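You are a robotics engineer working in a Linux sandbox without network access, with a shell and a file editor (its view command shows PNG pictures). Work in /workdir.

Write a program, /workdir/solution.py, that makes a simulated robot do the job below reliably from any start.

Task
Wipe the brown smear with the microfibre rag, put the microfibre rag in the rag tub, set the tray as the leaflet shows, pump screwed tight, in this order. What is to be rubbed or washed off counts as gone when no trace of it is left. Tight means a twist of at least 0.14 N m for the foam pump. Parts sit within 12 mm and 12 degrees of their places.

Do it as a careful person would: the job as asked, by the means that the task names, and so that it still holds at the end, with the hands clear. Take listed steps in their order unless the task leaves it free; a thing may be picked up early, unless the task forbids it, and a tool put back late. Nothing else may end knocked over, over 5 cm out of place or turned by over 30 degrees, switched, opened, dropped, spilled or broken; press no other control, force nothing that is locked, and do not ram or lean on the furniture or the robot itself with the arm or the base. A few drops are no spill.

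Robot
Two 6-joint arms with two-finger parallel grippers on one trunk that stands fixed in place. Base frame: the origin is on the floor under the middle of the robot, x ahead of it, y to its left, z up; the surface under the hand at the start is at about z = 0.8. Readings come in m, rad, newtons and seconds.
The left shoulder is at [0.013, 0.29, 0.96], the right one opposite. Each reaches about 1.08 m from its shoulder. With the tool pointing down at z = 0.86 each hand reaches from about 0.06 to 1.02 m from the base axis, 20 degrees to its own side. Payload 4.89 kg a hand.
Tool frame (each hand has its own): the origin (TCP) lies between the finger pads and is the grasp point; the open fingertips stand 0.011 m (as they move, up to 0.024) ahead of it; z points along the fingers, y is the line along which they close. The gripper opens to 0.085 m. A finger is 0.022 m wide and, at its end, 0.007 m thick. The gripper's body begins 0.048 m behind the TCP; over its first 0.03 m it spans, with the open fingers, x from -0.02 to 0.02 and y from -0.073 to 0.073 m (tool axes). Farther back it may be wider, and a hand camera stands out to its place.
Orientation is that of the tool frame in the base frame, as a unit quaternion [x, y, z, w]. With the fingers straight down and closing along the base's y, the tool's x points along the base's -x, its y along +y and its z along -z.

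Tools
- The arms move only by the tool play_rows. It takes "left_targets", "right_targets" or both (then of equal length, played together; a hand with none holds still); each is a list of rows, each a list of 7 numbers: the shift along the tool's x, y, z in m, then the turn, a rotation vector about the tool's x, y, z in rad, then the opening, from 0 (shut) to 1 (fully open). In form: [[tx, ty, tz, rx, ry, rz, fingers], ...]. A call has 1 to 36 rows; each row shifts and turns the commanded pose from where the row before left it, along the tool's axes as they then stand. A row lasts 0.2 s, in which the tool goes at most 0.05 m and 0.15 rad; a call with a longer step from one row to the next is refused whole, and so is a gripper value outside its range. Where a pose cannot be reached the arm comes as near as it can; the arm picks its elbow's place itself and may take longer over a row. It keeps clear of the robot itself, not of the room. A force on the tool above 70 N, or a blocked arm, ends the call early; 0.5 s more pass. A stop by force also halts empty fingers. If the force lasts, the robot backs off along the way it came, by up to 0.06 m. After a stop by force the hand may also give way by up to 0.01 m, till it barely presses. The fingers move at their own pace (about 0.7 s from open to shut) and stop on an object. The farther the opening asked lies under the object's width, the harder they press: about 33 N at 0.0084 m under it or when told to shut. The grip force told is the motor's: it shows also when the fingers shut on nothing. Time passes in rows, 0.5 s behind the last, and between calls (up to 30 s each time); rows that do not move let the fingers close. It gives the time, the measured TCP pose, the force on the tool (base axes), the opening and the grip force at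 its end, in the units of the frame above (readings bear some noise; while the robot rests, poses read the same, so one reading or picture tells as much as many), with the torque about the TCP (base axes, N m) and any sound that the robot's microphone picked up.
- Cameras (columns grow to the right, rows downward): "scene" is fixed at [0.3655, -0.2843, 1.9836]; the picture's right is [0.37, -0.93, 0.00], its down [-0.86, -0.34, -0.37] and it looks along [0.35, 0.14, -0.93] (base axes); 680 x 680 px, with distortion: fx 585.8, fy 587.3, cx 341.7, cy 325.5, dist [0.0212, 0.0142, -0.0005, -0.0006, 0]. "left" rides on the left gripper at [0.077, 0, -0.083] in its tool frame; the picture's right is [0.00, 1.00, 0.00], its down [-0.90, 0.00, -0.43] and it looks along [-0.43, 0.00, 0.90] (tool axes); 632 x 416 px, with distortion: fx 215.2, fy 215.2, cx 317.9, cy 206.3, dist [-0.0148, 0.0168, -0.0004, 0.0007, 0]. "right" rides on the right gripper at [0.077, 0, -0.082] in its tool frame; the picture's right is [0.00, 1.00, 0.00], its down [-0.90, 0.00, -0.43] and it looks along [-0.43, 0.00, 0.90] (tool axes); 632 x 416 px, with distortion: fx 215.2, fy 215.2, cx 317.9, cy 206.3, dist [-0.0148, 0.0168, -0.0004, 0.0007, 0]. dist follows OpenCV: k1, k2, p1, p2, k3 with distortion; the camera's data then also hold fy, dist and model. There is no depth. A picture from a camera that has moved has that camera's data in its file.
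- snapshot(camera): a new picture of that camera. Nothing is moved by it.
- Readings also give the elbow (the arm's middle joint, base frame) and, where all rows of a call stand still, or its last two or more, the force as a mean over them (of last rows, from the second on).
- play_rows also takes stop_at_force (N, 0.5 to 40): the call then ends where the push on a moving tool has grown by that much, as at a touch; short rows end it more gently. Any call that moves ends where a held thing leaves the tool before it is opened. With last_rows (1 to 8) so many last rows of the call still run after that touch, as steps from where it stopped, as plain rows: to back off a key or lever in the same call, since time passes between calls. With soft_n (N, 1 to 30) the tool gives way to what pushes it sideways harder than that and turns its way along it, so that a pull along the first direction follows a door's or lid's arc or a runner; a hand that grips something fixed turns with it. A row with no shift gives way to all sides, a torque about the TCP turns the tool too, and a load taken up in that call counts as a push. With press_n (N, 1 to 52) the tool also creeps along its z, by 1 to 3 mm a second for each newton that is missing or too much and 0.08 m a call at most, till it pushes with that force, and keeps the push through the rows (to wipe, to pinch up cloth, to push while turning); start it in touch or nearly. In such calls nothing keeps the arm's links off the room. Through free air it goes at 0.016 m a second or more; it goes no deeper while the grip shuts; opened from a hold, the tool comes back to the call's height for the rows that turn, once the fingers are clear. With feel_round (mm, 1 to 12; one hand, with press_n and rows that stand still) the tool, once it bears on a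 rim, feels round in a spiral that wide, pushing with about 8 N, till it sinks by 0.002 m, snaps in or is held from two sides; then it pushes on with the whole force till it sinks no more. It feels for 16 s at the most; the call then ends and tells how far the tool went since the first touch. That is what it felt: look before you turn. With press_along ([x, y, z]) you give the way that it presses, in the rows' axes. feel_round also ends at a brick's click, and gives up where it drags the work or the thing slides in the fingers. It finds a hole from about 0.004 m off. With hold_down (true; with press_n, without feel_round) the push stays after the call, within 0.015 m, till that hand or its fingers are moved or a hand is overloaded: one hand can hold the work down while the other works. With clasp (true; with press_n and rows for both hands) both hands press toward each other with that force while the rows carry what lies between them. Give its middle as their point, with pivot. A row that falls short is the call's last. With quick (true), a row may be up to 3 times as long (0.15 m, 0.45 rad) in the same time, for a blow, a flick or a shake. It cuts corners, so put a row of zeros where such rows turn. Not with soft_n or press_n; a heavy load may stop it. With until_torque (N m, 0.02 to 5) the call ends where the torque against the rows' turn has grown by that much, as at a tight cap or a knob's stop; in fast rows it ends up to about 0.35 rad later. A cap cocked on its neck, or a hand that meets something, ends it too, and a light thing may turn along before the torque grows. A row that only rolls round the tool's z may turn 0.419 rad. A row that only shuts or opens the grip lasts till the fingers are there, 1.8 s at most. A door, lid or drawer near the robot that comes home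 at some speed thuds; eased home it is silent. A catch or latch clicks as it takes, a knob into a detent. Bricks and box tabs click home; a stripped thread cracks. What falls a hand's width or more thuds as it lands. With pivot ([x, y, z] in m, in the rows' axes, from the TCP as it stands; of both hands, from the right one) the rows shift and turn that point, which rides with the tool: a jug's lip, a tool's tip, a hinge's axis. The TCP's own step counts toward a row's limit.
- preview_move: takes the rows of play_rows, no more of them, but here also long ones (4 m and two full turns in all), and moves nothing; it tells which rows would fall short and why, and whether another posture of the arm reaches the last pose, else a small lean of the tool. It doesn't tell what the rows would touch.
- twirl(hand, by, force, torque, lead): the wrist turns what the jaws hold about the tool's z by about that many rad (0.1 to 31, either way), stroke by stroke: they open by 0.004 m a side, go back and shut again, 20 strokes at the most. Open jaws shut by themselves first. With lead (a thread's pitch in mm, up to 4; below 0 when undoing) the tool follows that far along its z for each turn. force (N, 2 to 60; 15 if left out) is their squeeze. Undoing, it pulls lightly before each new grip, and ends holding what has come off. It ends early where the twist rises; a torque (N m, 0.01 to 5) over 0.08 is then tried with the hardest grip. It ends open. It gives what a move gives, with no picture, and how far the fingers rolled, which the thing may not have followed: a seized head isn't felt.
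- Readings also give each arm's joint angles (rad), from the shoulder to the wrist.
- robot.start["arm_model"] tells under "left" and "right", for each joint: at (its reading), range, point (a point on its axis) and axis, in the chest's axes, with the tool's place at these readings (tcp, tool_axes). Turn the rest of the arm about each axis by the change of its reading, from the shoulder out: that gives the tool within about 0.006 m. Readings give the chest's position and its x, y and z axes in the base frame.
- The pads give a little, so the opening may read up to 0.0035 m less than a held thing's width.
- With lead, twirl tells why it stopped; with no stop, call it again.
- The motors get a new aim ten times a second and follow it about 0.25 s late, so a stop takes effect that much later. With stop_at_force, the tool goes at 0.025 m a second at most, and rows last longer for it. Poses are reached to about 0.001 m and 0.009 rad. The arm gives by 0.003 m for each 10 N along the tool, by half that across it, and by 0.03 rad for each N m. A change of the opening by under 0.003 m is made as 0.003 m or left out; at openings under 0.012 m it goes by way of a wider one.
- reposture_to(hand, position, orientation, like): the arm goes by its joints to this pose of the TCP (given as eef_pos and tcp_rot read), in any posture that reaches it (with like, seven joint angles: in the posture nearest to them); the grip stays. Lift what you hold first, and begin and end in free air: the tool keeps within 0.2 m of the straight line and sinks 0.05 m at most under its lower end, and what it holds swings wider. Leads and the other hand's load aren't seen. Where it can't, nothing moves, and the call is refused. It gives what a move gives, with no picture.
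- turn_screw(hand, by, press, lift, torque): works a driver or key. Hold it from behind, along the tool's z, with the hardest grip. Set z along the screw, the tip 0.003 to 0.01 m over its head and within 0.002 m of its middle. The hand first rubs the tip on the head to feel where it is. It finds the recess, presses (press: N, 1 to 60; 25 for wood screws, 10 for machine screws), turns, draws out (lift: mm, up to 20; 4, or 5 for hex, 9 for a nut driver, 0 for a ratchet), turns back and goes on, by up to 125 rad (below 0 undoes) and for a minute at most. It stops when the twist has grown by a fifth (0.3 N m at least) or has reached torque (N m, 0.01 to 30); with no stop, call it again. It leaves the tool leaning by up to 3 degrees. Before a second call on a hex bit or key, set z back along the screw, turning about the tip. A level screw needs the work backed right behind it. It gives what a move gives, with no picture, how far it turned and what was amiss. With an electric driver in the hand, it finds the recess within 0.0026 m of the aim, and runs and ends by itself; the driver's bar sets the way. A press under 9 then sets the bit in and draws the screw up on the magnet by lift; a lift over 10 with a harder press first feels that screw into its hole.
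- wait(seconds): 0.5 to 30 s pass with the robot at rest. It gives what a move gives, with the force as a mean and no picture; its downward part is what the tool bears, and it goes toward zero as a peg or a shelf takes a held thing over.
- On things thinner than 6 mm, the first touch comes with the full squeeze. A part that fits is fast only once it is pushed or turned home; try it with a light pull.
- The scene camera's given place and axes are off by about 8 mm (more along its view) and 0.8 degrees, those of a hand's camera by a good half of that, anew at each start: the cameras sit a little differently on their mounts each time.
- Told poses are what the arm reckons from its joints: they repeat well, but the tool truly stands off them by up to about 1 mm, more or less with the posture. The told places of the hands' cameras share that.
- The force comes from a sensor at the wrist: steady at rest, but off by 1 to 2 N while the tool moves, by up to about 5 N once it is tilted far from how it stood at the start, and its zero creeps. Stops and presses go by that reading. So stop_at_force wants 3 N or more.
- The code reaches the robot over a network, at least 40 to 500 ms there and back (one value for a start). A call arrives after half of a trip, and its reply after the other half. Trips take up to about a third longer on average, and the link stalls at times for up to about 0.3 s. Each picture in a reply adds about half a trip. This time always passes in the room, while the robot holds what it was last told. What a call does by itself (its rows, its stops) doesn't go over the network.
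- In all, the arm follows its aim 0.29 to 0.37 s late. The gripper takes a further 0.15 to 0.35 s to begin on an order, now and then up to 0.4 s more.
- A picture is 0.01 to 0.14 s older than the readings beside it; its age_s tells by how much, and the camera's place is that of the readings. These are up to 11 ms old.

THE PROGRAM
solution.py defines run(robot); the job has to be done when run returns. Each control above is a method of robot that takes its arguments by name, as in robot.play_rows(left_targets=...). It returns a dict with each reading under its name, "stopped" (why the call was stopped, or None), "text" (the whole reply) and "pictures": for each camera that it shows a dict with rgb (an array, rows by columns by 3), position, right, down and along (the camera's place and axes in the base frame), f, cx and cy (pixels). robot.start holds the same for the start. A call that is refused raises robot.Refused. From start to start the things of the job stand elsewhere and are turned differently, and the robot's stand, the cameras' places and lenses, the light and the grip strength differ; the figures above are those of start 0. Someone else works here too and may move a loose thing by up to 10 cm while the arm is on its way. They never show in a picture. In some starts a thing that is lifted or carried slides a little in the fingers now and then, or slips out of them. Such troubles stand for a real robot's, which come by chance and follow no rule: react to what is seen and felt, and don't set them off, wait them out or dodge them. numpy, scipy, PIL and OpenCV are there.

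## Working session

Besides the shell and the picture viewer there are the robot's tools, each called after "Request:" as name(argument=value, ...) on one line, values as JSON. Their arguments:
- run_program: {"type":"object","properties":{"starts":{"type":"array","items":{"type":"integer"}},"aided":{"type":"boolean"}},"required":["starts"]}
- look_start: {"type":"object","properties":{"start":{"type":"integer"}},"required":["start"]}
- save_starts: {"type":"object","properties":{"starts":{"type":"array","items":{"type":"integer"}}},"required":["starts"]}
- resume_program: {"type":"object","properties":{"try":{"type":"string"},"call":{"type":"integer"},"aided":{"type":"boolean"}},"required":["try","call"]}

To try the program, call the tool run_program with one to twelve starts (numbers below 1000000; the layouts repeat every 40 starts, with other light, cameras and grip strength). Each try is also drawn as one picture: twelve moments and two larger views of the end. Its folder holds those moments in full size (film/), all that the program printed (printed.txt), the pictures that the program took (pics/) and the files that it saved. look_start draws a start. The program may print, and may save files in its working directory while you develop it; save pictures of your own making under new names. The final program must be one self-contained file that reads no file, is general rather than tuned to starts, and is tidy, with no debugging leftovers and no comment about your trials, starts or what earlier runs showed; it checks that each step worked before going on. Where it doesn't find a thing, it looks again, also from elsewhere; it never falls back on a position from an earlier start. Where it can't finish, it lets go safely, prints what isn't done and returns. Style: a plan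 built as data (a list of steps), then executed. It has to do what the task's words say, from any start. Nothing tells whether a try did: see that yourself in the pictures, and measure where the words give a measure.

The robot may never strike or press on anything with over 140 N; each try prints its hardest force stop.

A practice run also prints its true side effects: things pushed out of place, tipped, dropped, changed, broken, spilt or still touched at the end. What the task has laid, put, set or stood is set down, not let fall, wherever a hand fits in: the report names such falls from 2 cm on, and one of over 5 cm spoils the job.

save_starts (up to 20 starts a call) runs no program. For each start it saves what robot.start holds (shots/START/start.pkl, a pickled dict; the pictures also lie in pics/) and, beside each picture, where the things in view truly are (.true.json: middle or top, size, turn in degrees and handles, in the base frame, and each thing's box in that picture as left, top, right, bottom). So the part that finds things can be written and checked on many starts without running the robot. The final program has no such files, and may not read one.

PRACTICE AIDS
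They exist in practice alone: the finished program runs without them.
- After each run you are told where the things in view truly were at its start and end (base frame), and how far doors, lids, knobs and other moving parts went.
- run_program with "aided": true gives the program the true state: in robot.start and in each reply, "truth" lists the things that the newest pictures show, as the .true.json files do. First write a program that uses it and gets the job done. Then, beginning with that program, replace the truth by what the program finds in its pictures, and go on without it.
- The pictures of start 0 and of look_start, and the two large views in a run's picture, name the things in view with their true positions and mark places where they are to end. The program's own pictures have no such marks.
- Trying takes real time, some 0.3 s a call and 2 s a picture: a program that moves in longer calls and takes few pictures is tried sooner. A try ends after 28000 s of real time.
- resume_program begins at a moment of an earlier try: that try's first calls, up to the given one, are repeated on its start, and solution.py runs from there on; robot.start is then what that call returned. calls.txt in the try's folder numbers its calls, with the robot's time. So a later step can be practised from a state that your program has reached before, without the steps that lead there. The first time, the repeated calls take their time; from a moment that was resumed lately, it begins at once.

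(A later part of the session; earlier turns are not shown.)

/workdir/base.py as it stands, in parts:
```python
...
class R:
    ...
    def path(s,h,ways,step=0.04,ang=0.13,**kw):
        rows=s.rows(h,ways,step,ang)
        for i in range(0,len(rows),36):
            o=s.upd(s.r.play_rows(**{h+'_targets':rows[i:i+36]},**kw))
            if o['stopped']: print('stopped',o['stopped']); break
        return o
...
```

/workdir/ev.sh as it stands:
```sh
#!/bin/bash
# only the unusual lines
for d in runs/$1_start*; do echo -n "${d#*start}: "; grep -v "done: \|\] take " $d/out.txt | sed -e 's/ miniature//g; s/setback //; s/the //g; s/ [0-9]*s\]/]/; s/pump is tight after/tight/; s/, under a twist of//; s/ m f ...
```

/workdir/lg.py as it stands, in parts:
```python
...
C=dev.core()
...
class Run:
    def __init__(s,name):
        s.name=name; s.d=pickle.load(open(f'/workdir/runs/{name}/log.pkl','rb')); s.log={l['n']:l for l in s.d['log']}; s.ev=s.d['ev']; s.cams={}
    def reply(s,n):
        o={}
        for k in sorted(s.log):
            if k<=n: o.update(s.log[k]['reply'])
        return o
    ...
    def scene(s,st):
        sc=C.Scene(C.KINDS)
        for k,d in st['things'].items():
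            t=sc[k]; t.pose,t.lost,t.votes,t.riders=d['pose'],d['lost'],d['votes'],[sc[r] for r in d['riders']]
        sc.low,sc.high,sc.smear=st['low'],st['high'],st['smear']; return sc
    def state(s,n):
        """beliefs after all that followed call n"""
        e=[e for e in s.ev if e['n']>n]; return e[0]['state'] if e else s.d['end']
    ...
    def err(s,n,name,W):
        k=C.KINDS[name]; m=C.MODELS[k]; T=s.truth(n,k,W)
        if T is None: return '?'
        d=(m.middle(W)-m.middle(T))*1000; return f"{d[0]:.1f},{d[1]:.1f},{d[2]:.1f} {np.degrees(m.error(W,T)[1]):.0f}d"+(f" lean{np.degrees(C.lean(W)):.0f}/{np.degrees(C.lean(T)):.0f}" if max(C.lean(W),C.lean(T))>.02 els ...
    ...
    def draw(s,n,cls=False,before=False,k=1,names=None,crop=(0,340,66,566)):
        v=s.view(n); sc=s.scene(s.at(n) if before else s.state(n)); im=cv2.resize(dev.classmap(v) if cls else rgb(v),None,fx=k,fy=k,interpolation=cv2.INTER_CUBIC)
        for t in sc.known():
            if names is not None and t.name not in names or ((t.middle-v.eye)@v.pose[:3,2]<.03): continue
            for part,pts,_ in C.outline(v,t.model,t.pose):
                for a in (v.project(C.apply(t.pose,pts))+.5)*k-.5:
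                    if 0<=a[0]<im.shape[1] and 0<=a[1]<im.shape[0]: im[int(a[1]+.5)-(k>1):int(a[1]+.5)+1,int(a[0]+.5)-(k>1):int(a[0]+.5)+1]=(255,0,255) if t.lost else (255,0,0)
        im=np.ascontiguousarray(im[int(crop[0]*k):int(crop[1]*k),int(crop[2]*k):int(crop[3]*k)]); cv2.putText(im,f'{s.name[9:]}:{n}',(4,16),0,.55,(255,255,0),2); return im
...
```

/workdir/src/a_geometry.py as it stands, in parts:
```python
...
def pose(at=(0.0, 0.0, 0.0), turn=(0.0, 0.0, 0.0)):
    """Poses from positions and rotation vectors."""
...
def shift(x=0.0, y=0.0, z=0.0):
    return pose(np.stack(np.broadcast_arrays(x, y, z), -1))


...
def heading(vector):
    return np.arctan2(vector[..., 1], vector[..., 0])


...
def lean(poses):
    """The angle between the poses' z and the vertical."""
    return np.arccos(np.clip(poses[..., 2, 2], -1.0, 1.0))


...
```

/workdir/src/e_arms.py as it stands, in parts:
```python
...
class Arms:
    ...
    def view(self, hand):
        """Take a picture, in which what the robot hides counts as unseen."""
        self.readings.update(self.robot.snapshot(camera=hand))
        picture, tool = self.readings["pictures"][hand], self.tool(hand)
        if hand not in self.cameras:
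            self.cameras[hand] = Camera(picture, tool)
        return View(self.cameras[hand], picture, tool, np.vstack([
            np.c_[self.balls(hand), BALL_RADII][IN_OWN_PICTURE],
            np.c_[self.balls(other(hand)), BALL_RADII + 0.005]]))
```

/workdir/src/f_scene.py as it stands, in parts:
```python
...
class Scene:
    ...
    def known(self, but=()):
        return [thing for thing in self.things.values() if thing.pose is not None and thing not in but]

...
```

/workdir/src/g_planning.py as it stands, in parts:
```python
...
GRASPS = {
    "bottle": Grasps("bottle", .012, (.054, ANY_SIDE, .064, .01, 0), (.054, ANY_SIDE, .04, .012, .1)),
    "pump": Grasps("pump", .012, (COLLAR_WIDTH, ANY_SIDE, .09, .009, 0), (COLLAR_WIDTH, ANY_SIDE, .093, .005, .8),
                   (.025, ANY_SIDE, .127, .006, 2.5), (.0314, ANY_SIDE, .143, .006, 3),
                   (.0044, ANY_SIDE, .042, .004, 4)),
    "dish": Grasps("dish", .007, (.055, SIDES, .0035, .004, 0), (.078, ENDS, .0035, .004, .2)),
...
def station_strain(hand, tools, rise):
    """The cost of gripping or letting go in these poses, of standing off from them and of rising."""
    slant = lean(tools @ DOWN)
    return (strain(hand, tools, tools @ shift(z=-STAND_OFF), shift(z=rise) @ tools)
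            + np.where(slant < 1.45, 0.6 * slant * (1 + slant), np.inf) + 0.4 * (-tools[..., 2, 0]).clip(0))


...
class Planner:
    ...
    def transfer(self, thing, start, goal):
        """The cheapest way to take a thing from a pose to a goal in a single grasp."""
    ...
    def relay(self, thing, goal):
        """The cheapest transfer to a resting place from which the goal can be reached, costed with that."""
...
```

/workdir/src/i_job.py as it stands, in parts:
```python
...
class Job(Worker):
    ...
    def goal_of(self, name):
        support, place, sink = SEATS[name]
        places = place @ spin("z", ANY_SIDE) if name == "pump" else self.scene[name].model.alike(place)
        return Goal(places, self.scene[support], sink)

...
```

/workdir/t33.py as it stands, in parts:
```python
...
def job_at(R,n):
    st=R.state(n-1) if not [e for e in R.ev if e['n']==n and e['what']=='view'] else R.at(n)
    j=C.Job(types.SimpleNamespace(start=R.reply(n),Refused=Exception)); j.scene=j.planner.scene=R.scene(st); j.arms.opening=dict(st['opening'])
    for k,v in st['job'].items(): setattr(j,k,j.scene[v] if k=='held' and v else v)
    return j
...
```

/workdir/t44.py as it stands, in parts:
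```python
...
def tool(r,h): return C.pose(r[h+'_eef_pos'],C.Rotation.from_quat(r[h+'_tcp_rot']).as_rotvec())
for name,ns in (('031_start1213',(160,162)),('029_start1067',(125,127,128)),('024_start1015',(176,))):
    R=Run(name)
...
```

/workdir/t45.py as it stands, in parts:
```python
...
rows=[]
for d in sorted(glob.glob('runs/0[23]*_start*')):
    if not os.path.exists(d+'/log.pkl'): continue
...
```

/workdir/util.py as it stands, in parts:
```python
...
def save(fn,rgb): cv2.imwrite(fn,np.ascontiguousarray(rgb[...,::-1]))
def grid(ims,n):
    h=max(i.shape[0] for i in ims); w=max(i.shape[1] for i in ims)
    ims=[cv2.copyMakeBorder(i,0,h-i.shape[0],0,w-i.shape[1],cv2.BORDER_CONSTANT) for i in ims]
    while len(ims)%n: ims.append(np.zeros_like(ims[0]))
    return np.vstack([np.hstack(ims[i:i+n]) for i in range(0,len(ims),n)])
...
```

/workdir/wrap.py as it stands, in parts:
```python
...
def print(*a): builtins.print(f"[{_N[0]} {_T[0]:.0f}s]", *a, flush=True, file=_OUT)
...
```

Request:
run_program(starts=[1213,1214,1216,1218,1220,1223,1227,1236], aided=true)

```text
start 1213: the program ran to its end; ended at 722 s after 343 calls; force stops 0; side effects: none; picture: runs/035_start1213/film.png
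truly, at the start (base frame, m): microfibre rag middle [0.629, -0.11, 0.807], its own corners [[0.524, -0.071, 0.805], [0.521, -0.084, 0.808], [0.717, -0.052, 0.807], [0.721, -0.05, 0.805]], 53% lying open; brown smear middle [0.678, 0.185, 0.8], turned -90.0 degrees; tub top [0.867, 0.355, 0.804], turned -78.0 degrees; guest tray middle [0.633, -0.11, 0.812], turned -90.0 degrees; foam wash bottle middle [0.787, -0.472, 0.862], turned -18.0 degrees; miniature block middle [0.51, -0.342, 0.812], turned 150.0 degrees; body lotion miniature middle [0.569, -0.478, 0.841], turned -8.0 degrees; mouth rinse miniature middle [0.705, -0.594, 0.841], turned 178.0 degrees; face gel miniature middle [0.945, -0.513, 0.841], turned -8.0 degrees; tooth glass middle [0.845, 0.032, 0.843], turned 155.0 degrees; glass cover middle [0.895, 0.157, 0.808], turned -163.0 degrees; tooth glass middle [0.612, 0.174, 0.843], turned 92.0 degrees; glass cover middle [0.706, 0.098, 0.808], turned -23.0 degrees; china dish middle [0.708, -0.36, 0.808], turned -91.0 degrees; guest soap middle [0.787, -0.316, 0.811], turned -162.0 degrees; foam pump middle [1.002, -0.392, 0.811], turned 24.0 degrees
truly, at the end (base frame, m): microfibre rag middle [0.863, 0.363, 0.818], its own corners [[0.825, 0.389, 0.805], [0.819, 0.37, 0.809], [0.874, 0.399, 0.805], [0.873, 0.396, 0.817]], 30% lying open; tub top [0.867, 0.355, 0.804], turned -78.0 degrees; guest tray middle [0.633, -0.11, 0.812], turned -90.0 degrees; foam wash bottle middle [0.717, -0.11, 0.866], turned -91.0 degrees; miniature block middle [0.554, -0.109, 0.816], turned 90.0 degrees; body lotion miniature middle [0.555, -0.07, 0.85], turned -89.0 degrees; mouth rinse miniature middle [0.555, -0.109, 0.85], turned -90.0 degrees; face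 gel miniature middle [0.555, -0.149, 0.85], turned -88.0 degrees; tooth glass middle [0.65, -0.198, 0.847], turned 125.0 degrees; glass cover middle [0.651, -0.02, 0.884], turned 179.0 degrees; tooth glass middle [0.652, -0.021, 0.847], turned 64.0 degrees; glass cover middle [0.65, -0.199, 0.884], turned -77.0 degrees; china dish middle [0.632, -0.111, 0.812], turned -90.0 degrees; guest soap middle [0.631, -0.111, 0.819], turned -90.0 degrees; foam pump middle [0.71, -0.11, 0.904], turned -93.0 degrees

start 1214: the program ran to its end; ended at 728 s after 347 calls; force stops 0; side effects: none; picture: runs/035_start1214/film.png
truly, at the start (base frame, m): microfibre rag middle [0.656, -0.103, 0.807], its own corners [[0.552, -0.06, 0.805], [0.548, -0.072, 0.808], [0.746, -0.05, 0.807], [0.751, -0.048, 0.805]], 53% lying open; brown smear middle [0.578, 0.185, 0.8], turned -90.0 degrees; tub top [0.588, 0.433, 0.804], turned -72.0 degrees; guest tray middle [0.66, -0.104, 0.812], turned -93.0 degrees; foam wash bottle middle [0.682, -0.453, 0.862], turned -113.0 degrees; miniature block middle [0.674, -0.592, 0.812], turned -94.0 degrees; body lotion miniature middle [0.667, -0.351, 0.841], turned 18.0 degrees; mouth rinse miniature middle [0.846, -0.364, 0.841], turned 108.0 degrees; face gel miniature middle [0.465, -0.288, 0.841], turned 5.0 degrees; tooth glass middle [0.712, 0.135, 0.843], turned 166.0 degrees; glass cover middle [0.518, 0.136, 0.808], turned 128.0 degrees; tooth glass middle [0.795, 0.271, 0.843], turned -175.0 degrees; glass cover middle [0.622, 0.272, 0.808], turned -103.0 degrees; china dish middle [0.524, -0.413, 0.808], turned -20.0 degrees; guest soap middle [0.775, -0.501, 0.811], turned 46.0 degrees; foam pump middle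 [0.904, -0.539, 0.811], turned 57.0 degrees
truly, at the end (base frame, m): microfibre rag middle [0.59, 0.441, 0.818], its own corners [[0.534, 0.448, 0.805], [0.534, 0.432, 0.809], [0.578, 0.5, 0.805], [0.574, 0.496, 0.805]], 28% lying open; tub top [0.588, 0.433, 0.804], turned -72.0 degrees; guest tray middle [0.66, -0.103, 0.812], turned -93.0 degrees; foam wash bottle middle [0.743, -0.108, 0.866], turned -93.0 degrees; miniature block middle [0.581, -0.099, 0.816], turned -93.0 degrees; body lotion miniature middle [0.583, -0.058, 0.85], turned -94.0 degrees; mouth rinse miniature middle [0.582, -0.099, 0.85], turned -94.0 degrees; face gel miniature middle [0.58, -0.139, 0.85], turned -92.0 degrees; tooth glass middle [0.672, -0.194, 0.847], turned -171.0 degrees; glass cover middle [0.673, -0.195, 0.884], turned 126.0 degrees; tooth glass middle [0.684, -0.015, 0.847], turned 155.0 degrees; glass cover middle [0.684, -0.016, 0.884], turned -143.0 degrees; china dish middle [0.66, -0.103, 0.812], turned 87.0 degrees; guest soap middle [0.661, -0.104, 0.819], turned 88.0 degrees; foam pump middle [0.735, -0.108, 0.904], turned -92.0 degrees; rag tub middle [0.588, 0.433, 0.822], turned -72.0 degrees

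start 1216: the program ran to its end; ended at 812 s after 344 calls; force stops 0; side effects: none; picture: runs/035_start1216/film.png
truly, at the start (base frame, m): microfibre rag middle [0.697, -0.034, 0.807], its own corners [[0.587, -0.011, 0.805], [0.586, -0.023, 0.808], [0.776, 0.035, 0.807], [0.78, 0.037, 0.805]], 53% lying open; brown smear middle [0.678, 0.235, 0.8], turned -90.0 degrees; tub top [0.814, 0.457, 0.804], turned -118.0 degrees; guest tray middle [0.701, -0.034, 0.812], turned -82.0 degrees; foam wash bottle middle [0.79, -0.286, 0.862], turned 36.0 degrees; miniature block middle [0.533, -0.344, 0.812], turned -71.0 degrees; body lotion miniature middle [0.996, -0.301, 0.841], turned -178.0 degrees; mouth rinse miniature middle [0.645, -0.285, 0.841], turned 62.0 degrees; face gel miniature middle [0.698, -0.255, 0.841], turned 68.0 degrees; tooth glass middle [0.622, 0.205, 0.843], turned 136.0 degrees; glass cover middle [0.769, 0.203, 0.808], turned -10.0 degrees; tooth glass middle [0.919, 0.29, 0.843], turned 4.0 degrees; glass cover middle [0.901, 0.217, 0.808], turned -89.0 degrees; china dish middle [0.806, -0.575, 0.808], turned -119.0 degrees; guest soap middle [0.565, -0.48, 0.811], turned 46.0 degrees; foam pump middle [0.91, -0.381, 0.811], turned -63.0 degrees
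truly, at the end (base frame, m): microfibre rag middle [0.816, 0.463, 0.817], its own corners [[0.805, 0.494, 0.805], [0.78, 0.514, 0.808], [0.854, 0.511, 0.805], [0.849, 0.502, 0.807]], 33% lying open; tub top [0.814, 0.457, 0.804], turned -118.0 degrees; guest tray middle [0.701, -0.034, 0.812], turned -82.0 degrees; foam wash bottle middle [0.782, -0.024, 0.866], turned -84.0 degrees; miniature block middle [0.623, -0.045, 0.816], turned -82.0 degrees; body lotion miniature middle [0.618, -0.005, 0.85], turned -80.0 degrees; mouth rinse miniature middle [0.624, -0.045, 0.85], turned -84.0 degrees; face gel miniature middle [0.63, -0.085, 0.85], turned -78.0 degrees; tooth glass middle [0.707, 0.057, 0.847], turned 138.0 degrees; glass cover middle [0.731, -0.12, 0.884], turned -20.0 degrees; tooth glass middle [0.73, -0.12, 0.847], turned -31.0 degrees; glass cover middle [0.707, 0.057, 0.884], turned -104.0 degrees; china dish middle [0.701, -0.034, 0.812], turned -82.0 degrees; guest soap middle [0.702, -0.033, 0.819], turned 95.0 degrees; foam pump middle [0.775, -0.025, 0.904], turned -81.0 degrees

start 1218: the program ran to its end; ended at 815 s after 339 calls; force stops 0; side effects: none; picture: runs/035_start1218/film.png
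truly, at the start (base frame, m): microfibre rag middle [0.709, -0.05, 0.807], its own corners [[0.603, -0.012, 0.805], [0.6, -0.024, 0.808], [0.797, 0.008, 0.807], [0.801, 0.01, 0.805]], 53% lying open; brown smear middle [0.628, 0.235, 0.8], turned -90.0 degrees; tub top [0.675, 0.418, 0.804], turned -105.0 degrees; guest tray middle [0.713, -0.05, 0.812], turned -90.0 degrees; foam wash bottle middle [0.818, -0.401, 0.862], turned 48.0 degrees; miniature block middle [0.495, -0.358, 0.812], turned 69.0 degrees; body lotion miniature middle [0.574, -0.452, 0.841], turned -12.0 degrees; mouth rinse miniature middle [0.92, -0.306, 0.841], turned -159.0 degrees; face gel miniature middle [0.63, -0.242, 0.841], turned 82.0 degrees; tooth glass middle [0.787, 0.189, 0.843], turned 4.0 degrees; glass cover middle [0.593, 0.216, 0.808], turned -87.0 degrees; tooth glass middle [0.757, 0.267, 0.843], turned -87.0 degrees; glass cover middle [0.946, 0.275, 0.808], turned -91.0 degrees; china dish middle [0.677, -0.532, 0.808], turned 43.0 degrees; guest soap middle [0.811, -0.598, 0.811], turned 44.0 degrees; foam pump middle [0.684, -0.322, 0.817], turned -113.0 degrees
truly, at the end (base frame, m): microfibre rag middle [0.675, 0.412, 0.817], its own corners [[0.683, 0.354, 0.805], [0.697, 0.358, 0.805], [0.641, 0.366, 0.805], [0.641, 0.381, 0.805]], 33% lying open; tub top [0.675, 0.425, 0.804], turned -107.0 degrees; guest tray middle [0.713, -0.05, 0.812], turned -90.0 degrees; foam wash bottle middle [0.797, -0.051, 0.866], turned -92.0 degrees; miniature block middle [0.633, -0.049, 0.816], turned 90.0 degrees; body lotion miniature middle [0.633, -0.009, 0.85], turned -88.0 degrees; mouth rinse miniature middle [0.632, -0.049, 0.85], turned -91.0 degrees; face gel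 miniature middle [0.632, -0.089, 0.85], turned -90.0 degrees; tooth glass middle [0.731, -0.139, 0.847], turned -12.0 degrees; glass cover middle [0.731, 0.039, 0.884], turned -81.0 degrees; tooth glass middle [0.732, 0.039, 0.847], turned -115.0 degrees; glass cover middle [0.731, -0.14, 0.884], turned -120.0 degrees; china dish middle [0.712, -0.05, 0.812], turned -90.0 degrees; guest soap middle [0.713, -0.051, 0.819], turned 90.0 degrees; foam pump middle [0.79, -0.051, 0.904], turned -89.0 degrees

start 1220: the program ran to its end; ended at 921 s after 378 calls; force stops 0; side effects: none; picture: runs/035_start1220/film.png
truly, at the start (base frame, m): microfibre rag middle [0.699, -0.16, 0.807], its own corners [[0.592, -0.126, 0.805], [0.589, -0.139, 0.808], [0.784, -0.099, 0.807], [0.789, -0.097, 0.805]], 54% lying open; brown smear middle [0.628, 0.135, 0.8], turned -90.0 degrees; tub top [0.787, 0.359, 0.804], turned -106.0 degrees; guest tray middle [0.703, -0.16, 0.812], turned -88.0 degrees; foam wash bottle middle [0.74, -0.37, 0.862], turned -19.0 degrees; miniature block middle [0.537, -0.417, 0.812], turned -133.0 degrees; body lotion miniature middle [0.727, -0.579, 0.841], turned -165.0 degrees; mouth rinse miniature middle [0.794, -0.624, 0.841], turned -19.0 degrees; face gel miniature middle [0.89, -0.436, 0.841], turned -28.0 degrees; tooth glass middle [0.837, 0.153, 0.843], turned 146.0 degrees; glass cover middle [0.823, 0.045, 0.808], turned 91.0 degrees; tooth glass middle [0.571, 0.099, 0.843], turned 119.0 degrees; glass cover middle [0.694, 0.13, 0.808], turned 62.0 degrees; china dish middle [0.67, -0.672, 0.808], turned 28.0 degrees; guest soap middle [0.803, -0.468, 0.811], turned 160.0 degrees; foam pump middle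 [0.841, -0.538, 0.811], turned -112.0 degrees
truly, at the end (base frame, m): microfibre rag middle [0.781, 0.355, 0.818], its own corners [[0.762, 0.306, 0.805], [0.782, 0.308, 0.805], [0.727, 0.322, 0.805], [0.746, 0.331, 0.808]], 28% lying open; tub top [0.787, 0.359, 0.804], turned -106.0 degrees; guest tray middle [0.703, -0.16, 0.812], turned -88.0 degrees; foam wash bottle middle [0.787, -0.159, 0.866], turned -89.0 degrees; miniature block middle [0.625, -0.164, 0.816], turned -87.0 degrees; body lotion miniature middle [0.623, -0.124, 0.85], turned -85.0 degrees; mouth rinse miniature middle [0.625, -0.165, 0.85], turned -87.0 degrees; face gel miniature middle [0.626, -0.205, 0.85], turned -83.0 degrees; tooth glass middle [0.725, -0.248, 0.847], turned 111.0 degrees; glass cover middle [0.726, -0.247, 0.884], turned 64.0 degrees; tooth glass middle [0.717, -0.071, 0.847], turned 104.0 degrees; glass cover middle [0.716, -0.071, 0.884], turned 59.0 degrees; china dish middle [0.704, -0.16, 0.812], turned 92.0 degrees; guest soap middle [0.704, -0.16, 0.819], turned 93.0 degrees; foam pump middle [0.779, -0.159, 0.904], turned -90.0 degrees

start 1223: the program ran to its end; ended at 930 s after 369 calls; force stops 0; side effects: none; picture: runs/035_start1223/film.png
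truly, at the start (base frame, m): microfibre rag middle [0.734, -0.148, 0.807], its own corners [[0.633, -0.098, 0.805], [0.629, -0.109, 0.808], [0.827, -0.1, 0.807], [0.832, -0.099, 0.805]], 52% lying open; brown smear middle [0.678, 0.135, 0.8], turned -90.0 degrees; tub top [0.711, 0.354, 0.804], turned -105.0 degrees; guest tray middle [0.738, -0.148, 0.812], turned -97.0 degrees; foam wash bottle middle [0.945, -0.476, 0.862], turned -3.0 degrees; miniature block middle [0.595, -0.435, 0.812], turned -18.0 degrees; body lotion miniature middle [1.101, -0.425, 0.841], turned 141.0 degrees; mouth rinse miniature middle [0.795, -0.384, 0.841], turned -73.0 degrees; face gel miniature middle [0.708, -0.4, 0.841], turned -27.0 degrees; tooth glass middle [0.847, 0.07, 0.843], turned -101.0 degrees; glass cover middle [0.726, 0.14, 0.808], turned -122.0 degrees; tooth glass middle [0.921, 0.157, 0.843], turned -99.0 degrees; glass cover middle [0.828, 0.187, 0.808], turned -127.0 degrees; china dish middle [0.55, -0.556, 0.808], turned 23.0 degrees; guest soap middle [0.67, -0.704, 0.811], turned 80.0 degrees; foam pump middle [0.869, -0.505, 0.811], turned 39.0 degrees
truly, at the end (base frame, m): microfibre rag middle [0.705, 0.348, 0.816], its own corners [[0.7, 0.297, 0.805], [0.709, 0.286, 0.805], [0.632, 0.326, 0.807], [0.645, 0.337, 0.805]], 36% lying open; tub top [0.711, 0.354, 0.804], turned -105.0 degrees; guest tray middle [0.738, -0.148, 0.812], turned -97.0 degrees; foam wash bottle middle [0.82, -0.157, 0.866], turned -97.0 degrees; miniature block middle [0.659, -0.139, 0.816], turned 83.0 degrees; body lotion miniature middle [0.664, -0.1, 0.85], turned -95.0 degrees; mouth rinse miniature middle [0.659, -0.14, 0.85], turned -95.0 degrees; face gel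 miniature middle [0.655, -0.179, 0.85], turned -96.0 degrees; tooth glass middle [0.745, -0.239, 0.847], turned -120.0 degrees; glass cover middle [0.745, -0.239, 0.884], turned -128.0 degrees; tooth glass middle [0.765, -0.062, 0.847], turned -151.0 degrees; glass cover middle [0.764, -0.062, 0.884], turned -140.0 degrees; china dish middle [0.737, -0.148, 0.812], turned 83.0 degrees; guest soap middle [0.738, -0.149, 0.819], turned 79.0 degrees; foam pump middle [0.812, -0.157, 0.904], turned -96.0 degrees

start 1227: the program ran to its end; ended at 768 s after 319 calls; force stops 0; side effects: none; picture: runs/035_start1227/film.png
truly, at the start (base frame, m): microfibre rag middle [0.531, -0.206, 0.807], its own corners [[0.425, -0.171, 0.805], [0.422, -0.183, 0.808], [0.617, -0.146, 0.807], [0.622, -0.144, 0.805]], 53% lying open; brown smear middle [0.578, 0.085, 0.8], turned -90.0 degrees; tub top [0.716, 0.306, 0.804], turned -73.0 degrees; guest tray middle [0.535, -0.206, 0.812], turned -89.0 degrees; foam wash bottle middle [0.412, -0.551, 0.862], turned -42.0 degrees; miniature block middle [0.399, -0.437, 0.812], turned -20.0 degrees; body lotion miniature middle [0.58, -0.462, 0.841], turned -46.0 degrees; mouth rinse miniature middle [0.707, -0.532, 0.841], turned 53.0 degrees; face gel miniature middle [0.607, -0.512, 0.841], turned -90.0 degrees; tooth glass middle [0.752, -0.008, 0.843], turned 55.0 degrees; glass cover middle [0.624, 0.015, 0.808], turned -59.0 degrees; tooth glass middle [0.83, 0.102, 0.843], turned 39.0 degrees; glass cover middle [0.533, 0.102, 0.808], turned -86.0 degrees; china dish middle [0.658, -0.611, 0.808], turned -149.0 degrees; guest soap middle [0.853, -0.612, 0.811], turned 133.0 degrees; foam pump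 middle [0.797, -0.387, 0.826], turned 0.0 degrees
truly, at the end (base frame, m): microfibre rag middle [0.721, 0.318, 0.818], its own corners [[0.675, 0.346, 0.805], [0.671, 0.327, 0.805], [0.737, 0.385, 0.805], [0.725, 0.36, 0.805]], 29% lying open; tub top [0.716, 0.309, 0.804], turned -74.0 degrees; guest tray middle [0.535, -0.206, 0.812], turned -89.0 degrees; foam wash bottle middle [0.619, -0.202, 0.866], turned -87.0 degrees; miniature block middle [0.457, -0.21, 0.816], turned 91.0 degrees; body lotion miniature middle [0.456, -0.17, 0.85], turned -89.0 degrees; mouth rinse miniature middle [0.457, -0.21, 0.85], turned -88.0 degrees; face gel miniature middle [0.458, -0.249, 0.85], turned -87.0 degrees; tooth glass middle [0.555, -0.295, 0.847], turned 35.0 degrees; glass cover middle [0.555, -0.296, 0.884], turned -60.0 degrees; tooth glass middle [0.551, -0.117, 0.847], turned 17.0 degrees; glass cover middle [0.551, -0.118, 0.884], turned -99.0 degrees; china dish middle [0.535, -0.206, 0.812], turned 91.0 degrees; guest soap middle [0.535, -0.206, 0.819], turned 91.0 degrees; foam pump middle [0.797, -0.387, 0.826], turned 0.0 degrees

start 1236: the program ran to its end; ended at 675 s after 335 calls; force stops 0; side effects: none; picture: runs/035_start1236/film.png
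truly, at the start (base frame, m): microfibre rag middle [0.705, -0.001, 0.807], its own corners [[0.598, 0.031, 0.805], [0.595, 0.019, 0.808], [0.79, 0.062, 0.807], [0.794, 0.064, 0.805]], 54% lying open; brown smear middle [0.628, 0.285, 0.8], turned -90.0 degrees; tub top [0.846, 0.475, 0.804], turned -94.0 degrees; guest tray middle [0.709, -0.001, 0.812], turned -87.0 degrees; foam wash bottle middle [0.84, -0.437, 0.862], turned -60.0 degrees; miniature block middle [0.479, -0.413, 0.812], turned -45.0 degrees; body lotion miniature middle [0.548, -0.289, 0.841], turned 162.0 degrees; mouth rinse miniature middle [0.793, -0.316, 0.841], turned -41.0 degrees; face gel miniature middle [0.647, -0.386, 0.841], turned -117.0 degrees; tooth glass middle [0.818, 0.326, 0.843], turned -61.0 degrees; glass cover middle [0.929, 0.28, 0.808], turned -113.0 degrees; tooth glass middle [0.663, 0.218, 0.843], turned -30.0 degrees; glass cover middle [0.571, 0.224, 0.808], turned -169.0 degrees; china dish middle [0.541, -0.541, 0.808], turned 114.0 degrees; guest soap middle [0.638, -0.234, 0.811], turned 33.0 degrees; foam pump middle [0.94, -0.299, 0.811], turned 51.0 degrees
truly, at the end (base frame, m): microfibre rag middle [0.851, 0.482, 0.817], its own corners [[0.826, 0.53, 0.805], [0.806, 0.523, 0.805], [0.901, 0.537, 0.805], [0.887, 0.526, 0.805]], 36% lying open; tub top [0.846, 0.475, 0.804], turned -94.0 degrees; guest tray middle [0.709, -0.001, 0.812], turned -87.0 degrees; foam wash bottle middle [0.792, 0.001, 0.866], turned -89.0 degrees; miniature block middle [0.631, -0.005, 0.816], turned -87.0 degrees; body lotion miniature middle [0.629, 0.034, 0.85], turned -87.0 degrees; mouth rinse miniature middle [0.631, -0.006, 0.85], turned -88.0 degrees; face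 gel miniature middle [0.633, -0.045, 0.85], turned -87.0 degrees; tooth glass middle [0.732, -0.089, 0.847], turned -93.0 degrees; glass cover middle [0.731, -0.089, 0.884], turned -142.0 degrees; tooth glass middle [0.723, 0.09, 0.847], turned -42.0 degrees; glass cover middle [0.723, 0.091, 0.884], turned -157.0 degrees; china dish middle [0.71, -0.001, 0.812], turned 93.0 degrees; guest soap middle [0.708, -0.001, 0.819], turned 93.0 degrees; foam pump middle [0.784, 0.001, 0.904], turned -88.0 degrees
```

```bash
cd /workdir; W=900 ./ev.sh 035; sed -n 5,40p runs/035_start1227/out.txt | cut -c1-150; cat m0.txt m1.txt | sort -n | cut -c1-200 | grep -i "setback\|Trace\|Error\|^27 "
```

```text
1213: [46] (clear smear): right cover was not gripped: fingers stand 0.0545 m apart;[47] right cover is 0.070;[180] tight 9.4 rad 0.29 N m;[343] real 1401 cpu 84;

1214: [187] tight 9.5 rad 0.53 N m;[347] real 1362 cpu 83;

1216: [182] tight 9.5 rad 0.49 N m;[344] real 1487 cpu 84;

1218: [175] tight 9.5 rad 0.35 N m;[339] real 1520 cpu 93;

1220: [89] STOPPED stopped in row 3 (right hand): held thing left tool; commanded pose is now measured one;[89] (stand bottle on tray): bottle has slipped out of fingers;[183] tight 9.4 rad 0.31 N m;[236] (put right glass in its place): right glass was not gripped: fingers stand 0.0449 m apart;[237] right glass is 0.080;[344] blue has caught 0.019;[346] blue has caught 0.019;[348] blue has caught 0.019;[350] blue has caught 0.019;[352] blue has caught 0.019;[378] real 1710 cpu 94;

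1223: [167] tight 9.4 rad 0.50 N m;[176] STOPPED stopped in row 3 (right hand): held thing left tool; commanded pose is now measured one;[176] (put dish in its place): dish has slipped out of fingers;[204] STOPPED stopped in row 9 (right hand): held thing left tool; commanded pose is now measured one;[204] (put soap in its place): soap has slipped out of fingers;[210] soap is 0.080;[369] real 1684 cpu 97;

1227: [118] (put pump in bottle): there is no way to grip pump;[124] (put pump in bottle): there is no way to grip pump;[130] (put pump in bottle): there is no way to grip pump;[136] (put pump in bottle): there is no way to grip pump;[142] (screw pump tight): there is no way to grip pump;[148] (screw pump tight): there is no way to grip pump;[154] (screw pump tight): there is no way to grip pump;[160] (screw pump tight): there is no way to grip pump;[319] NOT DONE ['put pump in bottle', 'screw pump tight'] real 1463 cpu 167;

1236: [172] tight 9.5 rad 0.36 N m;[335] real 1314 cpu 85;

[72 196s] done: wipe the smear
[81 215s] done: put the rag in the tub
[81 215s] done: leave the tub in its place
[81 215s] done: leave the tray in its place
[90 233s] take bottle right cost 0.12 w 0.054 tilt 0 roll -0.5 to the tray
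[104 256s] done: stand the bottle on the tray
[118 294s] setback (put the pump in the bottle): there is no way to grip the pump
[124 315s] setback (put the pump in the bottle): there is no way to grip the pump
[130 340s] setback (put the pump in the bottle): there is no way to grip the pump
[136 365s] setback (put the pump in the bottle): there is no way to grip the pump
[142 389s] setback (screw the pump tight): there is no way to grip the pump
[148 412s] setback (screw the pump tight): there is no way to grip the pump
[154 435s] setback (screw the pump tight): there is no way to grip the pump
[160 458s] setback (screw the pump tight): there is no way to grip the pump
[160 458s] done: put the bottle in its place
[162 473s] take dish right cost 1.27 w 0.078 tilt 10 roll -2.7 to the tray
[174 495s] done: put the dish in its place
[176 500s] take soap right cost 1.17 w 0.0596 tilt 10 roll -1.2 to the dish
[188 523s] done: put the soap in its place
[190 527s] take right glass right cost 0.10 w 0.05 tilt 0 roll 0.3 to the tray
[202 548s] done: put the right glass in its place
[205 555s] take left glass left cost 0.18 w 0.05 tilt 0 roll -0.1 to the tray
[217 575s] done: put the left glass in its place
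[220 580s] take right cover left cost 0.56 w 0.058 tilt 10 roll -1.3 to the right glass
[234 607s] done: put the right cover in its place
[236 611s] take left cover left cost 0.36 w 0.058 tilt 0 roll -1.9 to the left glass
[250 636s] done: put the left cover in its place
[253 644s] take block right cost 0.17 w 0.042 tilt 0 roll -0.1 to the tray
[265 664s] done: put the block in its place
[270 672s] take orange miniature right cost 0.13 w 0.027 tilt 0 roll -1.6 to the block
[282 695s] done: put the orange miniature in its place
[286 703s] take blue miniature right cost 0.19 w 0.027 tilt 0 roll -1.1 to the block
[298 729s] done: put the blue miniature in its place
[302 735s] take pink miniature right cost 0.08 w 0.027 tilt 0 roll 1.4 to the block
[314 756s] done: put the pink miniature in its place
[318 763s] done: check the tray
27 625s cpu 14 ease 0.7 l>tub; l>tub; bottle@0.08
```

```bash
cd /workdir && export OMP_NUM_THREADS=1; grep "take pump" runs/029_start1067/out.txt runs/022_start27/out.txt; cat > t49.py <<'E'
from t33 import *
np.set_printoptions(precision=3,suppress=True,linewidth=170)
for name,n in (('035_start1227',118),('029_start1067',106)):
    R=Run(name); j=job_at(R,n) ; j.scene=j.planner.scene=R.scene(R.state(n)); sc=j.scene; p=sc['pump']; pl=j.planner
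    print(name,'pump',p.pose[:3,3],p.pose[:3,2],p.pose[:3,0],'stand',sc['stand'].pose[:3,3],'err',R.err(n,'pump',p.pose))
    g=C.GRASPS['pump']; picks=p.pose@g.poses; hand='right'
    st=C.station_strain(hand,picks,C.LIFT); ok=np.isfinite(st)
    opened=picks[ok][:,None]@C.shift(z=-np.array([0,.02,.05,.085])); shut=C.shift(z=[0,.02,.04])@picks[ok][:,None]
    w=np.minimum(g.widths[ok][:,None]+np.repeat([2*C.FINGER_ROOM,0],[4,3]),.085)
    gaps=pl.gaps(hand,np.concatenate([opened,shut],1),w,[p]).min(1); names=['counter','back','left']+[t.name for t in sc.known([p])]+['arm']
    for k in np.argsort(-gaps.min(1))[:10]:
        T=picks[ok][k]; print(f"w {g.widths[ok][k]} tilt {np.degrees(C.lean(T@C.DOWN)):.0f} strain {st[ok][k]:.1f} z {T[:3,2]}",{names[i]:round(float(gaps[k,i])*1000,1) for i in np.argsort(gaps[k])[:3]})
    tr=pl.transfer(p,p.pose,j.goal_of('pump')); print('direct',tr.cost,tr.width); tr=pl.relay(p,j.goal_of('pump')); print('relay',tr.cost,tr.width)
R=Run('035_start1227'); ns=[n for n in R.log if R.log[n]['name']=='snapshot' and 112<=n<=118]
save('v/a.png',grid([R.draw(n,names=['stand','pump','leaflet'],crop=(0,416,0,632)) for n in ns[-3:]],3))
E
python t49.py
```

```text
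runs/029_start1067/out.txt:[107 243s] take pump right cost 2.26 w 0.0366 tilt 21 roll 1.6 to the bottle
runs/022_start27/out.txt:[108 268s] take pump right cost 2.20 w 0.0366 tilt 33 roll 1.7 to the bottle
035_start1227 pump [ 0.793 -0.471  0.825] [ 0.084  0.996 -0.041] [ 0.718 -0.089 -0.691] stand [ 0.772 -0.434  0.8  ] err -2.6,-1.5,0.7 174d lean92/93
w 0.0366 tilt 46 strain 0.9 z [ 0.718 -0.089 -0.691] {'counter': -3.4, 'leaflet': -3.1, 'orange miniature': -0.7}
w 0.0366 tilt 46 strain 0.9 z [ 0.718 -0.089 -0.691] {'counter': -3.4, 'leaflet': -3.1, 'orange miniature': -0.7}
w 0.025 tilt 48 strain 1.0 z [ 0.692 -0.261 -0.673] {'leaflet': -4.1, 'counter': -2.5, 'bottle': 6.3}
w 0.025 tilt 48 strain 0.9 z [ 0.692 -0.261 -0.673] {'leaflet': -4.1, 'counter': -2.5, 'bottle': 6.3}
w 0.0314 tilt 46 strain 0.9 z [ 0.718 -0.089 -0.691] {'counter': -4.4, 'leaflet': -3.5, 'orange miniature': -3.2}
w 0.0314 tilt 46 strain 0.9 z [ 0.718 -0.089 -0.691] {'counter': -4.4, 'leaflet': -3.5, 'orange miniature': -3.2}
w 0.0366 tilt 47 strain 0.9 z [ 0.721  0.085 -0.687] {'stand': -4.5, 'leaflet': -4.4, 'counter': -3.7}
w 0.025 tilt 47 strain 0.9 z [ 0.721  0.085 -0.687] {'leaflet': -4.8, 'counter': -1.9, 'orange miniature': 0.4}
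w 0.0314 tilt 48 strain 1.0 z [ 0.692 -0.261 -0.673] {'counter': -5.2, 'leaflet': -4.1, 'bottle': -4.0}
w 0.0314 tilt 48 strain 0.9 z [ 0.692 -0.261 -0.673] {'counter': -5.2, 'leaflet': -4.1, 'bottle': -4.0}
direct inf None
relay inf None
029_start1067 pump [ 0.8   -0.471  0.821] [ 0.035  0.999 -0.018] [ 0.686 -0.037 -0.727] stand [ 0.773 -0.434  0.8  ] err 0.3,-1.7,-0.6 177d lean91/93
w 0.0366 tilt 11 strain 0.1 z [-0.034 -0.19  -0.981] {'counter': 12.1, 'stand': 14.5, 'leaflet': 16.9}
w 0.0366 tilt 11 strain 0.2 z [-0.034 -0.19  -0.981] {'counter': 12.1, 'stand': 16.7, 'leaflet': 16.9}
w 0.025 tilt 2 strain 0.0 z [-0.029 -0.017 -0.999] {'counter': 11.9, 'leaflet': 15.8, 'stand': 18.6}
w 0.0366 tilt 21 strain 0.3 z [-0.039 -0.357 -0.933] {'counter': 11.0, 'leaflet': 13.6, 'stand': 23.0}
w 0.0366 tilt 21 strain 0.4 z [-0.039 -0.357 -0.933] {'counter': 11.0, 'leaflet': 13.6, 'stand': 29.5}
w 0.0366 tilt 31 strain 0.7 z [-0.043 -0.514 -0.857] {'leaflet': 9.3, 'counter': 10.0, 'stand': 29.8}
w 0.0366 tilt 31 strain 0.5 z [-0.043 -0.514 -0.857] {'leaflet': 9.3, 'counter': 10.0, 'stand': 29.8}
w 0.0366 tilt 11 strain 0.2 z [-0.034 -0.19  -0.981] {'counter': 8.2, 'stand': 12.0, 'leaflet': 15.4}
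w 0.0366 tilt 11 strain 0.1 z [-0.034 -0.19  -0.981] {'counter': 8.2, 'stand': 10.6, 'leaflet': 15.4}
w 0.025 tilt 13 strain 0.2 z [ 0.231 -0.025 -0.973] {'counter': 8.2, 'stand': 16.1, 'leaflet': 24.3}
direct 2.2264617140254903 0.0366
relay inf None
```

View /workdir/v/a.png

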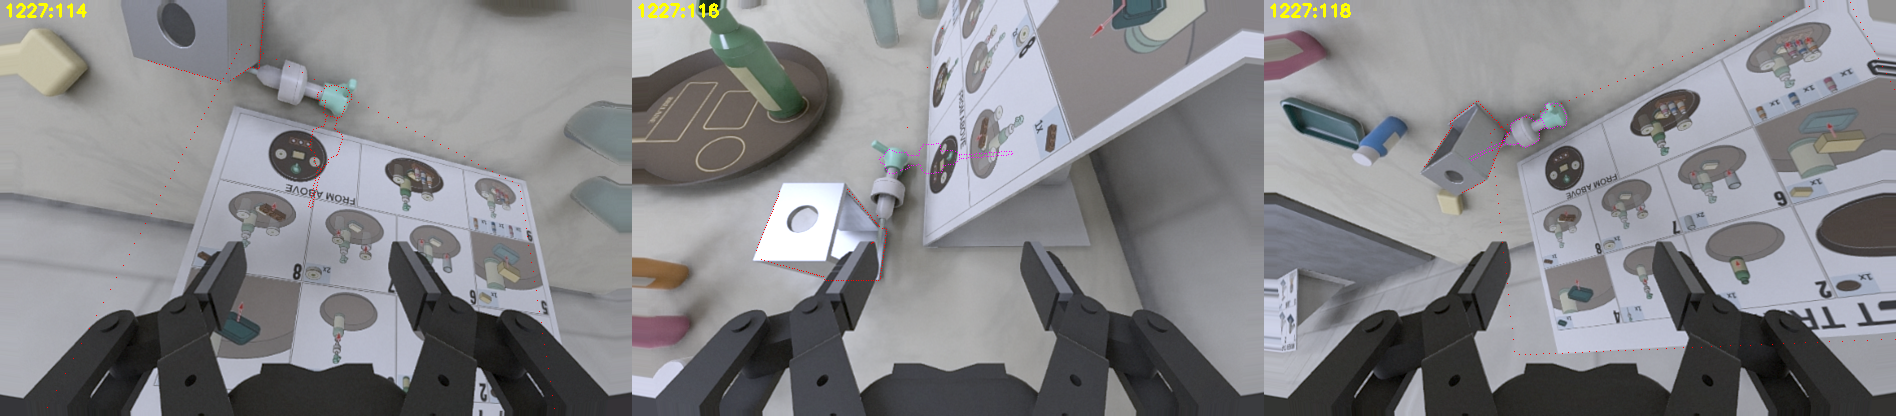

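```bash
cd /workdir && export OMP_NUM_THREADS=1; cat > t50.py <<'E'
from lg import *
import glob,collections
rows=collections.defaultdict(list)
for d in sorted(glob.glob('runs/0[23]*_start*')):
    if not os.path.exists(d+'/log.pkl') or d[5:8]<'022': continue
    R=Run(d[5:]); st=R.d['end']
    T=[t for t in R.reply(0).get('truth') or [] if 'smear' in t['name']]
    if not T: continue
    sm=np.array(T[0].get('middle') or T[0]['centre'])[:2]; W=st['things']['leaflet']['pose']
    rows[int(d.split('start')[1])%40].append(f"{d[6:8]}:{(W[0,3]-sm[0])*1000:.0f},{(W[1,3]-sm[1])*1000:.0f},{np.degrees(C.heading(W[:3,0])):.0f}")
for k in sorted(rows): print(k,' '.join(rows[k]))
E
python t50.py; sed -n 95,242p src/d_fitting.py
```

```text
0 29:276,-326,2
1 22:270,-337,-2 29:269,-338,-2 30:269,-338,-2
2 28:254,-301,-9
3 28:258,-278,-8 30:278,-286,-0
4 24:268,-268,1 31:260,-262,-2
5 29:272,-291,-2
6 22:280,-232,-1 28:270,-227,-4 30:271,-227,-4
7 29:254,-248,1
8 24:277,-348,0 31:277,-348,0
9 25:271,-282,1 27:271,-282,1
10 29:277,-283,1
11 24:285,-284,1 31:285,-283,1
12 22:277,-278,-3 23:276,-278,-3 28:276,-278,-3
13 24:280,-285,1 31:279,-284,1 35:280,-284,1
14 24:286,-231,-2 35:287,-232,-2
15 24:283,-289,-1 31:281,-289,-1
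16 24:273,-240,-11 35:282,-248,-6
17 28:273,-292,-1 29:273,-292,-1
18 24:269,-286,2 35:269,-286,2
19 24:283,-267,-1 31:283,-267,-1
20 24:273,-296,-4 35:267,-300,-5
21 22:280,-302,-0 23:280,-303,-1 28:279,-304,-1
22 22:257,-362,7 23:258,-362,7 28:258,-361,7
23 24:272,-244,-1 35:272,-245,-1
24 26:270,-297,5 31:270,-298,4
25 26:288,-269,1
26 28:281,-267,-3 30:271,-254,-7
27 22:268,-304,0 29:262,-314,4 35:238,-301,-9
28 26:271,-268,0 27:270,-267,-0 30:271,-267,0
29 26:290,-299,-1
30 26:275,-333,3
31 26:289,-336,-0
32 22:255,-278,-1 26:255,-279,-1 29:255,-278,-1 30:255,-278,-1
33 26:251,-288,1
34 27:290,-312,-1 30:291,-312,-1
35 27:278,-292,-2
36 27:267,-288,1 35:267,-288,1
37 27:247,-241,-9
38 27:274,-212,-1
39 22:268,-298,-3 23:266,-296,-4 27:268,-298,-3 30:267,-298,-4 31:268,-299,-4
    """The motions (columns: shift and turn) that are a given size along and about each of the axes."""
    return np.kron(np.eye(2), axes) * np.r_[np.ones(3) * shifts, np.ones(3) * turns]


def climb(evidence, poses, motions, allowed=None, rounds=6):
    """The best pose that ever smaller random motions lead to from the given ones."""
    def rate(tried):
        return scores(evidence, tried)[0] - (0 if allowed is None else 2 * ~allowed(tried))

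    values = rate(poses)
    for k in range(rounds):
        keep = np.argsort(-values)[:max(3, 24 >> k)]
        steps = 0.7 ** k * RANDOM.normal(size=(240 // len(keep), len(keep), 6)) @ motions.T
        steps[0] = 0
        tried = nudged(poses[keep], steps, evidence[0].model.centre)
        values = rate(tried.reshape(-1, 4, 4)).reshape(steps.shape[:2])
        poses, values = tried[values.argmax(0), np.arange(len(keep))], values.max(0)
    return poses[values.argmax()]


ROUND = np.linspace(0, 2 * np.pi, 180, endpoint=False)
SPOKES = np.c_[np.cos(ROUND), np.sin(ROUND), 0 * ROUND]
APART = np.abs(wrap(ROUND - ROUND[:, None]))


def label_votes(evidence, where):
    """For each angle round a labelled thing, how well a view agrees with its label being centred there."""
    radius, low, high, span = evidence.model.label
    points = radius * SPOKES + np.linspace(low + 0.004, high - 0.004, 9)[:, None, None] * UP
    facing, rows, columns = evidence.look_up(where[None], points.reshape(-1, 3), np.tile(SPOKES, (9, 1)))
    paper = np.pad(evidence.view.chance(LABEL_PAINTS) * evidence.seen, 1)[rows, columns]
    votes = ((facing - 0.3).clip(0) * (paper - evidence.read(-2, rows, columns))).reshape(9, -1).mean(0)
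    return ((np.radians(span) - APART) / ROUND[1] + 0.5).clip(0, 1) @ votes


def nozzle_votes(evidence, where):
    """For each angle round the pump, how well a view agrees with its nozzle pointing there."""
    points = (np.linspace(0.021, 0.032, 5)[:, None, None] * SPOKES + NOZZLE_HEIGHT * UP).reshape(-1, 3)
    _, rows, columns = evidence.look_up(where[None], points, points)
    key, seen = evidence.read(slice(-2, None), rows, columns)
    eye = apply(inverse(where), evidence.view.eye[None])[0]
    hidden = np.any([part.screens(eye, points, 10.0 if "mint" in part.paints else 1.0, 0.002)
                     for part in evidence.model.solids[:-1]], axis=0)
    sunken = apply(where, points)[:, 2] < COUNTER + 0.001
    votes = (~hidden * (key - 0.35 * seen) - 2 * sunken).reshape(5, -1).mean(0) - 0.1 * (SPOKES @ where[2, :3]).clip(0)
    return (APART < NOZZLE_SPAN) @ votes


def front_of(votes):
    """The angle that the votes speak for, and the doubt in it."""
    belief = np.exp((votes - votes.max()) / 0.25)
    mean = belief @ np.exp(1j * ROUND) / belief.sum()
    offsets = wrap(ROUND - np.angle(mean))
    return ROUND[np.argmax(belief * (2 - np.abs(offsets).clip(max=1)))], np.sqrt(belief @ offsets ** 2 / belief.sum())


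def outline(view, model, where):
    """Per part, points along its visible outline and their outward normals in the picture."""
    eye = apply(inverse(where), view.eye[None])[0]
    for part in model.parts:
        towards = eye - part.middle[:3, 3]
        if part.role == "bulk" or (part.flat and towards @ part.middle[:3, 2] < 0.25 * norm(towards)):
            continue
        corners, pixels = silhouette(view, part, where)
        if len(corners) < 3:
            continue
        sides = np.roll(pixels, -1, 0) - pixels
        ends = np.r_[0, np.cumsum(norm(sides))]
        along = np.linspace(0, ends[-1], int(np.clip(ends[-1] / 2.5, 6, 150)), endpoint=False)
        k = np.searchsorted(ends, along, side="right") - 1
        share = ((along - ends[k]) / norm(sides)[k])[:, None]
        points = corners[k] * (1 - share) + np.roll(corners, -1, 0)[k] * share
        keep = np.ones(len(points), bool)
        for other in model.solids:
            if other is not part and not part.flat:
                keep &= ~other.screens(eye, points, 10.0 if other.paints[0] == part.paints[0] else 1.0)
        if keep.any():
            yield part, points[keep], (sides[k] @ [[0, -1], [1, 0]] / norm(sides)[k, None])[keep]


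def edge_gaps(view, model, where, reach, seen):
    """Match a model's outline to the edges within `reach` pixels of it.

    Gives the outline's seen points, the pixels that each moves outward per metre along the
    base axes, the pixels by which it should, the trust in that, and the edge's contrast over the grain.
    """
    offsets = np.arange(-reach - 2, reach + 2.1, 0.5)
    found = [(np.zeros((0, 3)), np.zeros((0, 3)), np.zeros(0), np.zeros(0), np.zeros(0))]
    for part, points, normals in outline(view, model, where):
        points = apply(where, points)
        grid = view.project(points)[:, None] + offsets[:, None] * normals[:, None]

        def profile(image):
            return sum(sampled(image, grid + k * normals[:, None, ::-1] * [1, -1]) for k in (-1, 0, 1)) / 3

        colour = profile(view.colour)
        if part.role == "line":
            light = colour.mean(-1) * (1 if part.paints == ("gold",) else -1)
            sharpness = 2 * light[:, 4:-4] - light[:, :-8] - light[:, 8:]
            merit = (light[:, 4:-4] - np.maximum(light[:, :-8], light[:, 8:])) / 0.12
        else:
            sharpness = norm(colour[:, 6:-2] - colour[:, 2:-6])
            own = profile(view.chance(part.paints))
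            merit = (0.25 + 0.75 * (own[:, :-8] - own[:, 8:])).clip(0) * np.sqrt(sharpness / 0.15)
        rows = np.arange(len(points))[:, None]
        k = np.argmax(merit * (1 - 0.3 * np.abs(offsets[4:-4]) / reach), 1)[:, None]
        trust = merit[rows, k][:, 0].clip(0, 1) ** 2
        near = (k + np.arange(-2, 3)).clip(1, merit.shape[1] - 2)
        k = near[rows, sharpness[rows, near].argmax(1)[:, None]]
        before, peak, after = sharpness[rows, k + np.arange(-1, 2)].T
        bend = np.minimum(before - 2 * peak + after, -1e-6)
        gaps = offsets[4:-4][k[:, 0]] + (0.25 * (before - after) / bend).clip(-0.3, 0.3)
        keep = sampled(seen.view(np.uint8), grid[rows, k + [0, 4, 8]]).min(1) > 0
        local = (points - view.eye) @ view.pose[:3, :3]
        across = normals * view.camera.focal / local[:, 2:]
        pulls = np.c_[across, -np.sum(across * local[:, :2], 1) / local[:, 2]] @ view.pose[:3, :3].T
        found.append([column[keep] for column in (points, pulls, gaps, trust, peak - 1.5 * view.grain)])
    return [np.concatenate(column) for column in zip(*found)]


def balance(edges, reach, about):
    """The normal equations for a shift and a turn about a point that would close the gaps."""
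    points, pulls, gaps, trust, _ = edges
    rows = np.c_[pulls, np.cross(points - about, pulls)]
    weights = trust / (1 + (gaps / (0.3 * reach)) ** 2) ** 2 / 3.0
    return rows.T @ (weights[:, None] * rows), rows.T @ (weights * gaps)


def fitted(evidence, start, motions, reaches=(5, 3, 2, 2)):
    """The pose within about `motions` of `start` whose outline lies on the pictures' edges."""
    where, moved, model = start, np.zeros(6), evidence[0].model
    for reach in reaches:
        edges = zip(*(edge_gaps(entry.view, model, where, reach, entry.seen) for entry in evidence))
        stiffness, force = balance(map(np.concatenate, edges), reach, model.middle(where))
        step = np.linalg.solve(motions.T @ stiffness @ motions + np.eye(6), motions.T @ force - moved)
        moved += step
        where = nudged(where, motions @ step, model.centre)
    return where


def backing(evidence, where):
    """The share of the model's seen outline that lies on edges of the pictures, more or less as its colours agree."""
    edges = zip(*(edge_gaps(entry.view, entry.model, where, 4, entry.seen) for entry in evidence))
    _, _, gaps, _, contrast = map(np.concatenate, edges)
    share = np.sum((1.8 - np.abs(gaps)).clip(0, 1) * (contrast / 0.05).clip(0, 1)) / (len(gaps) + 5)
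    return share + 0.25 * scores(evidence, where[None])[0][0]
```

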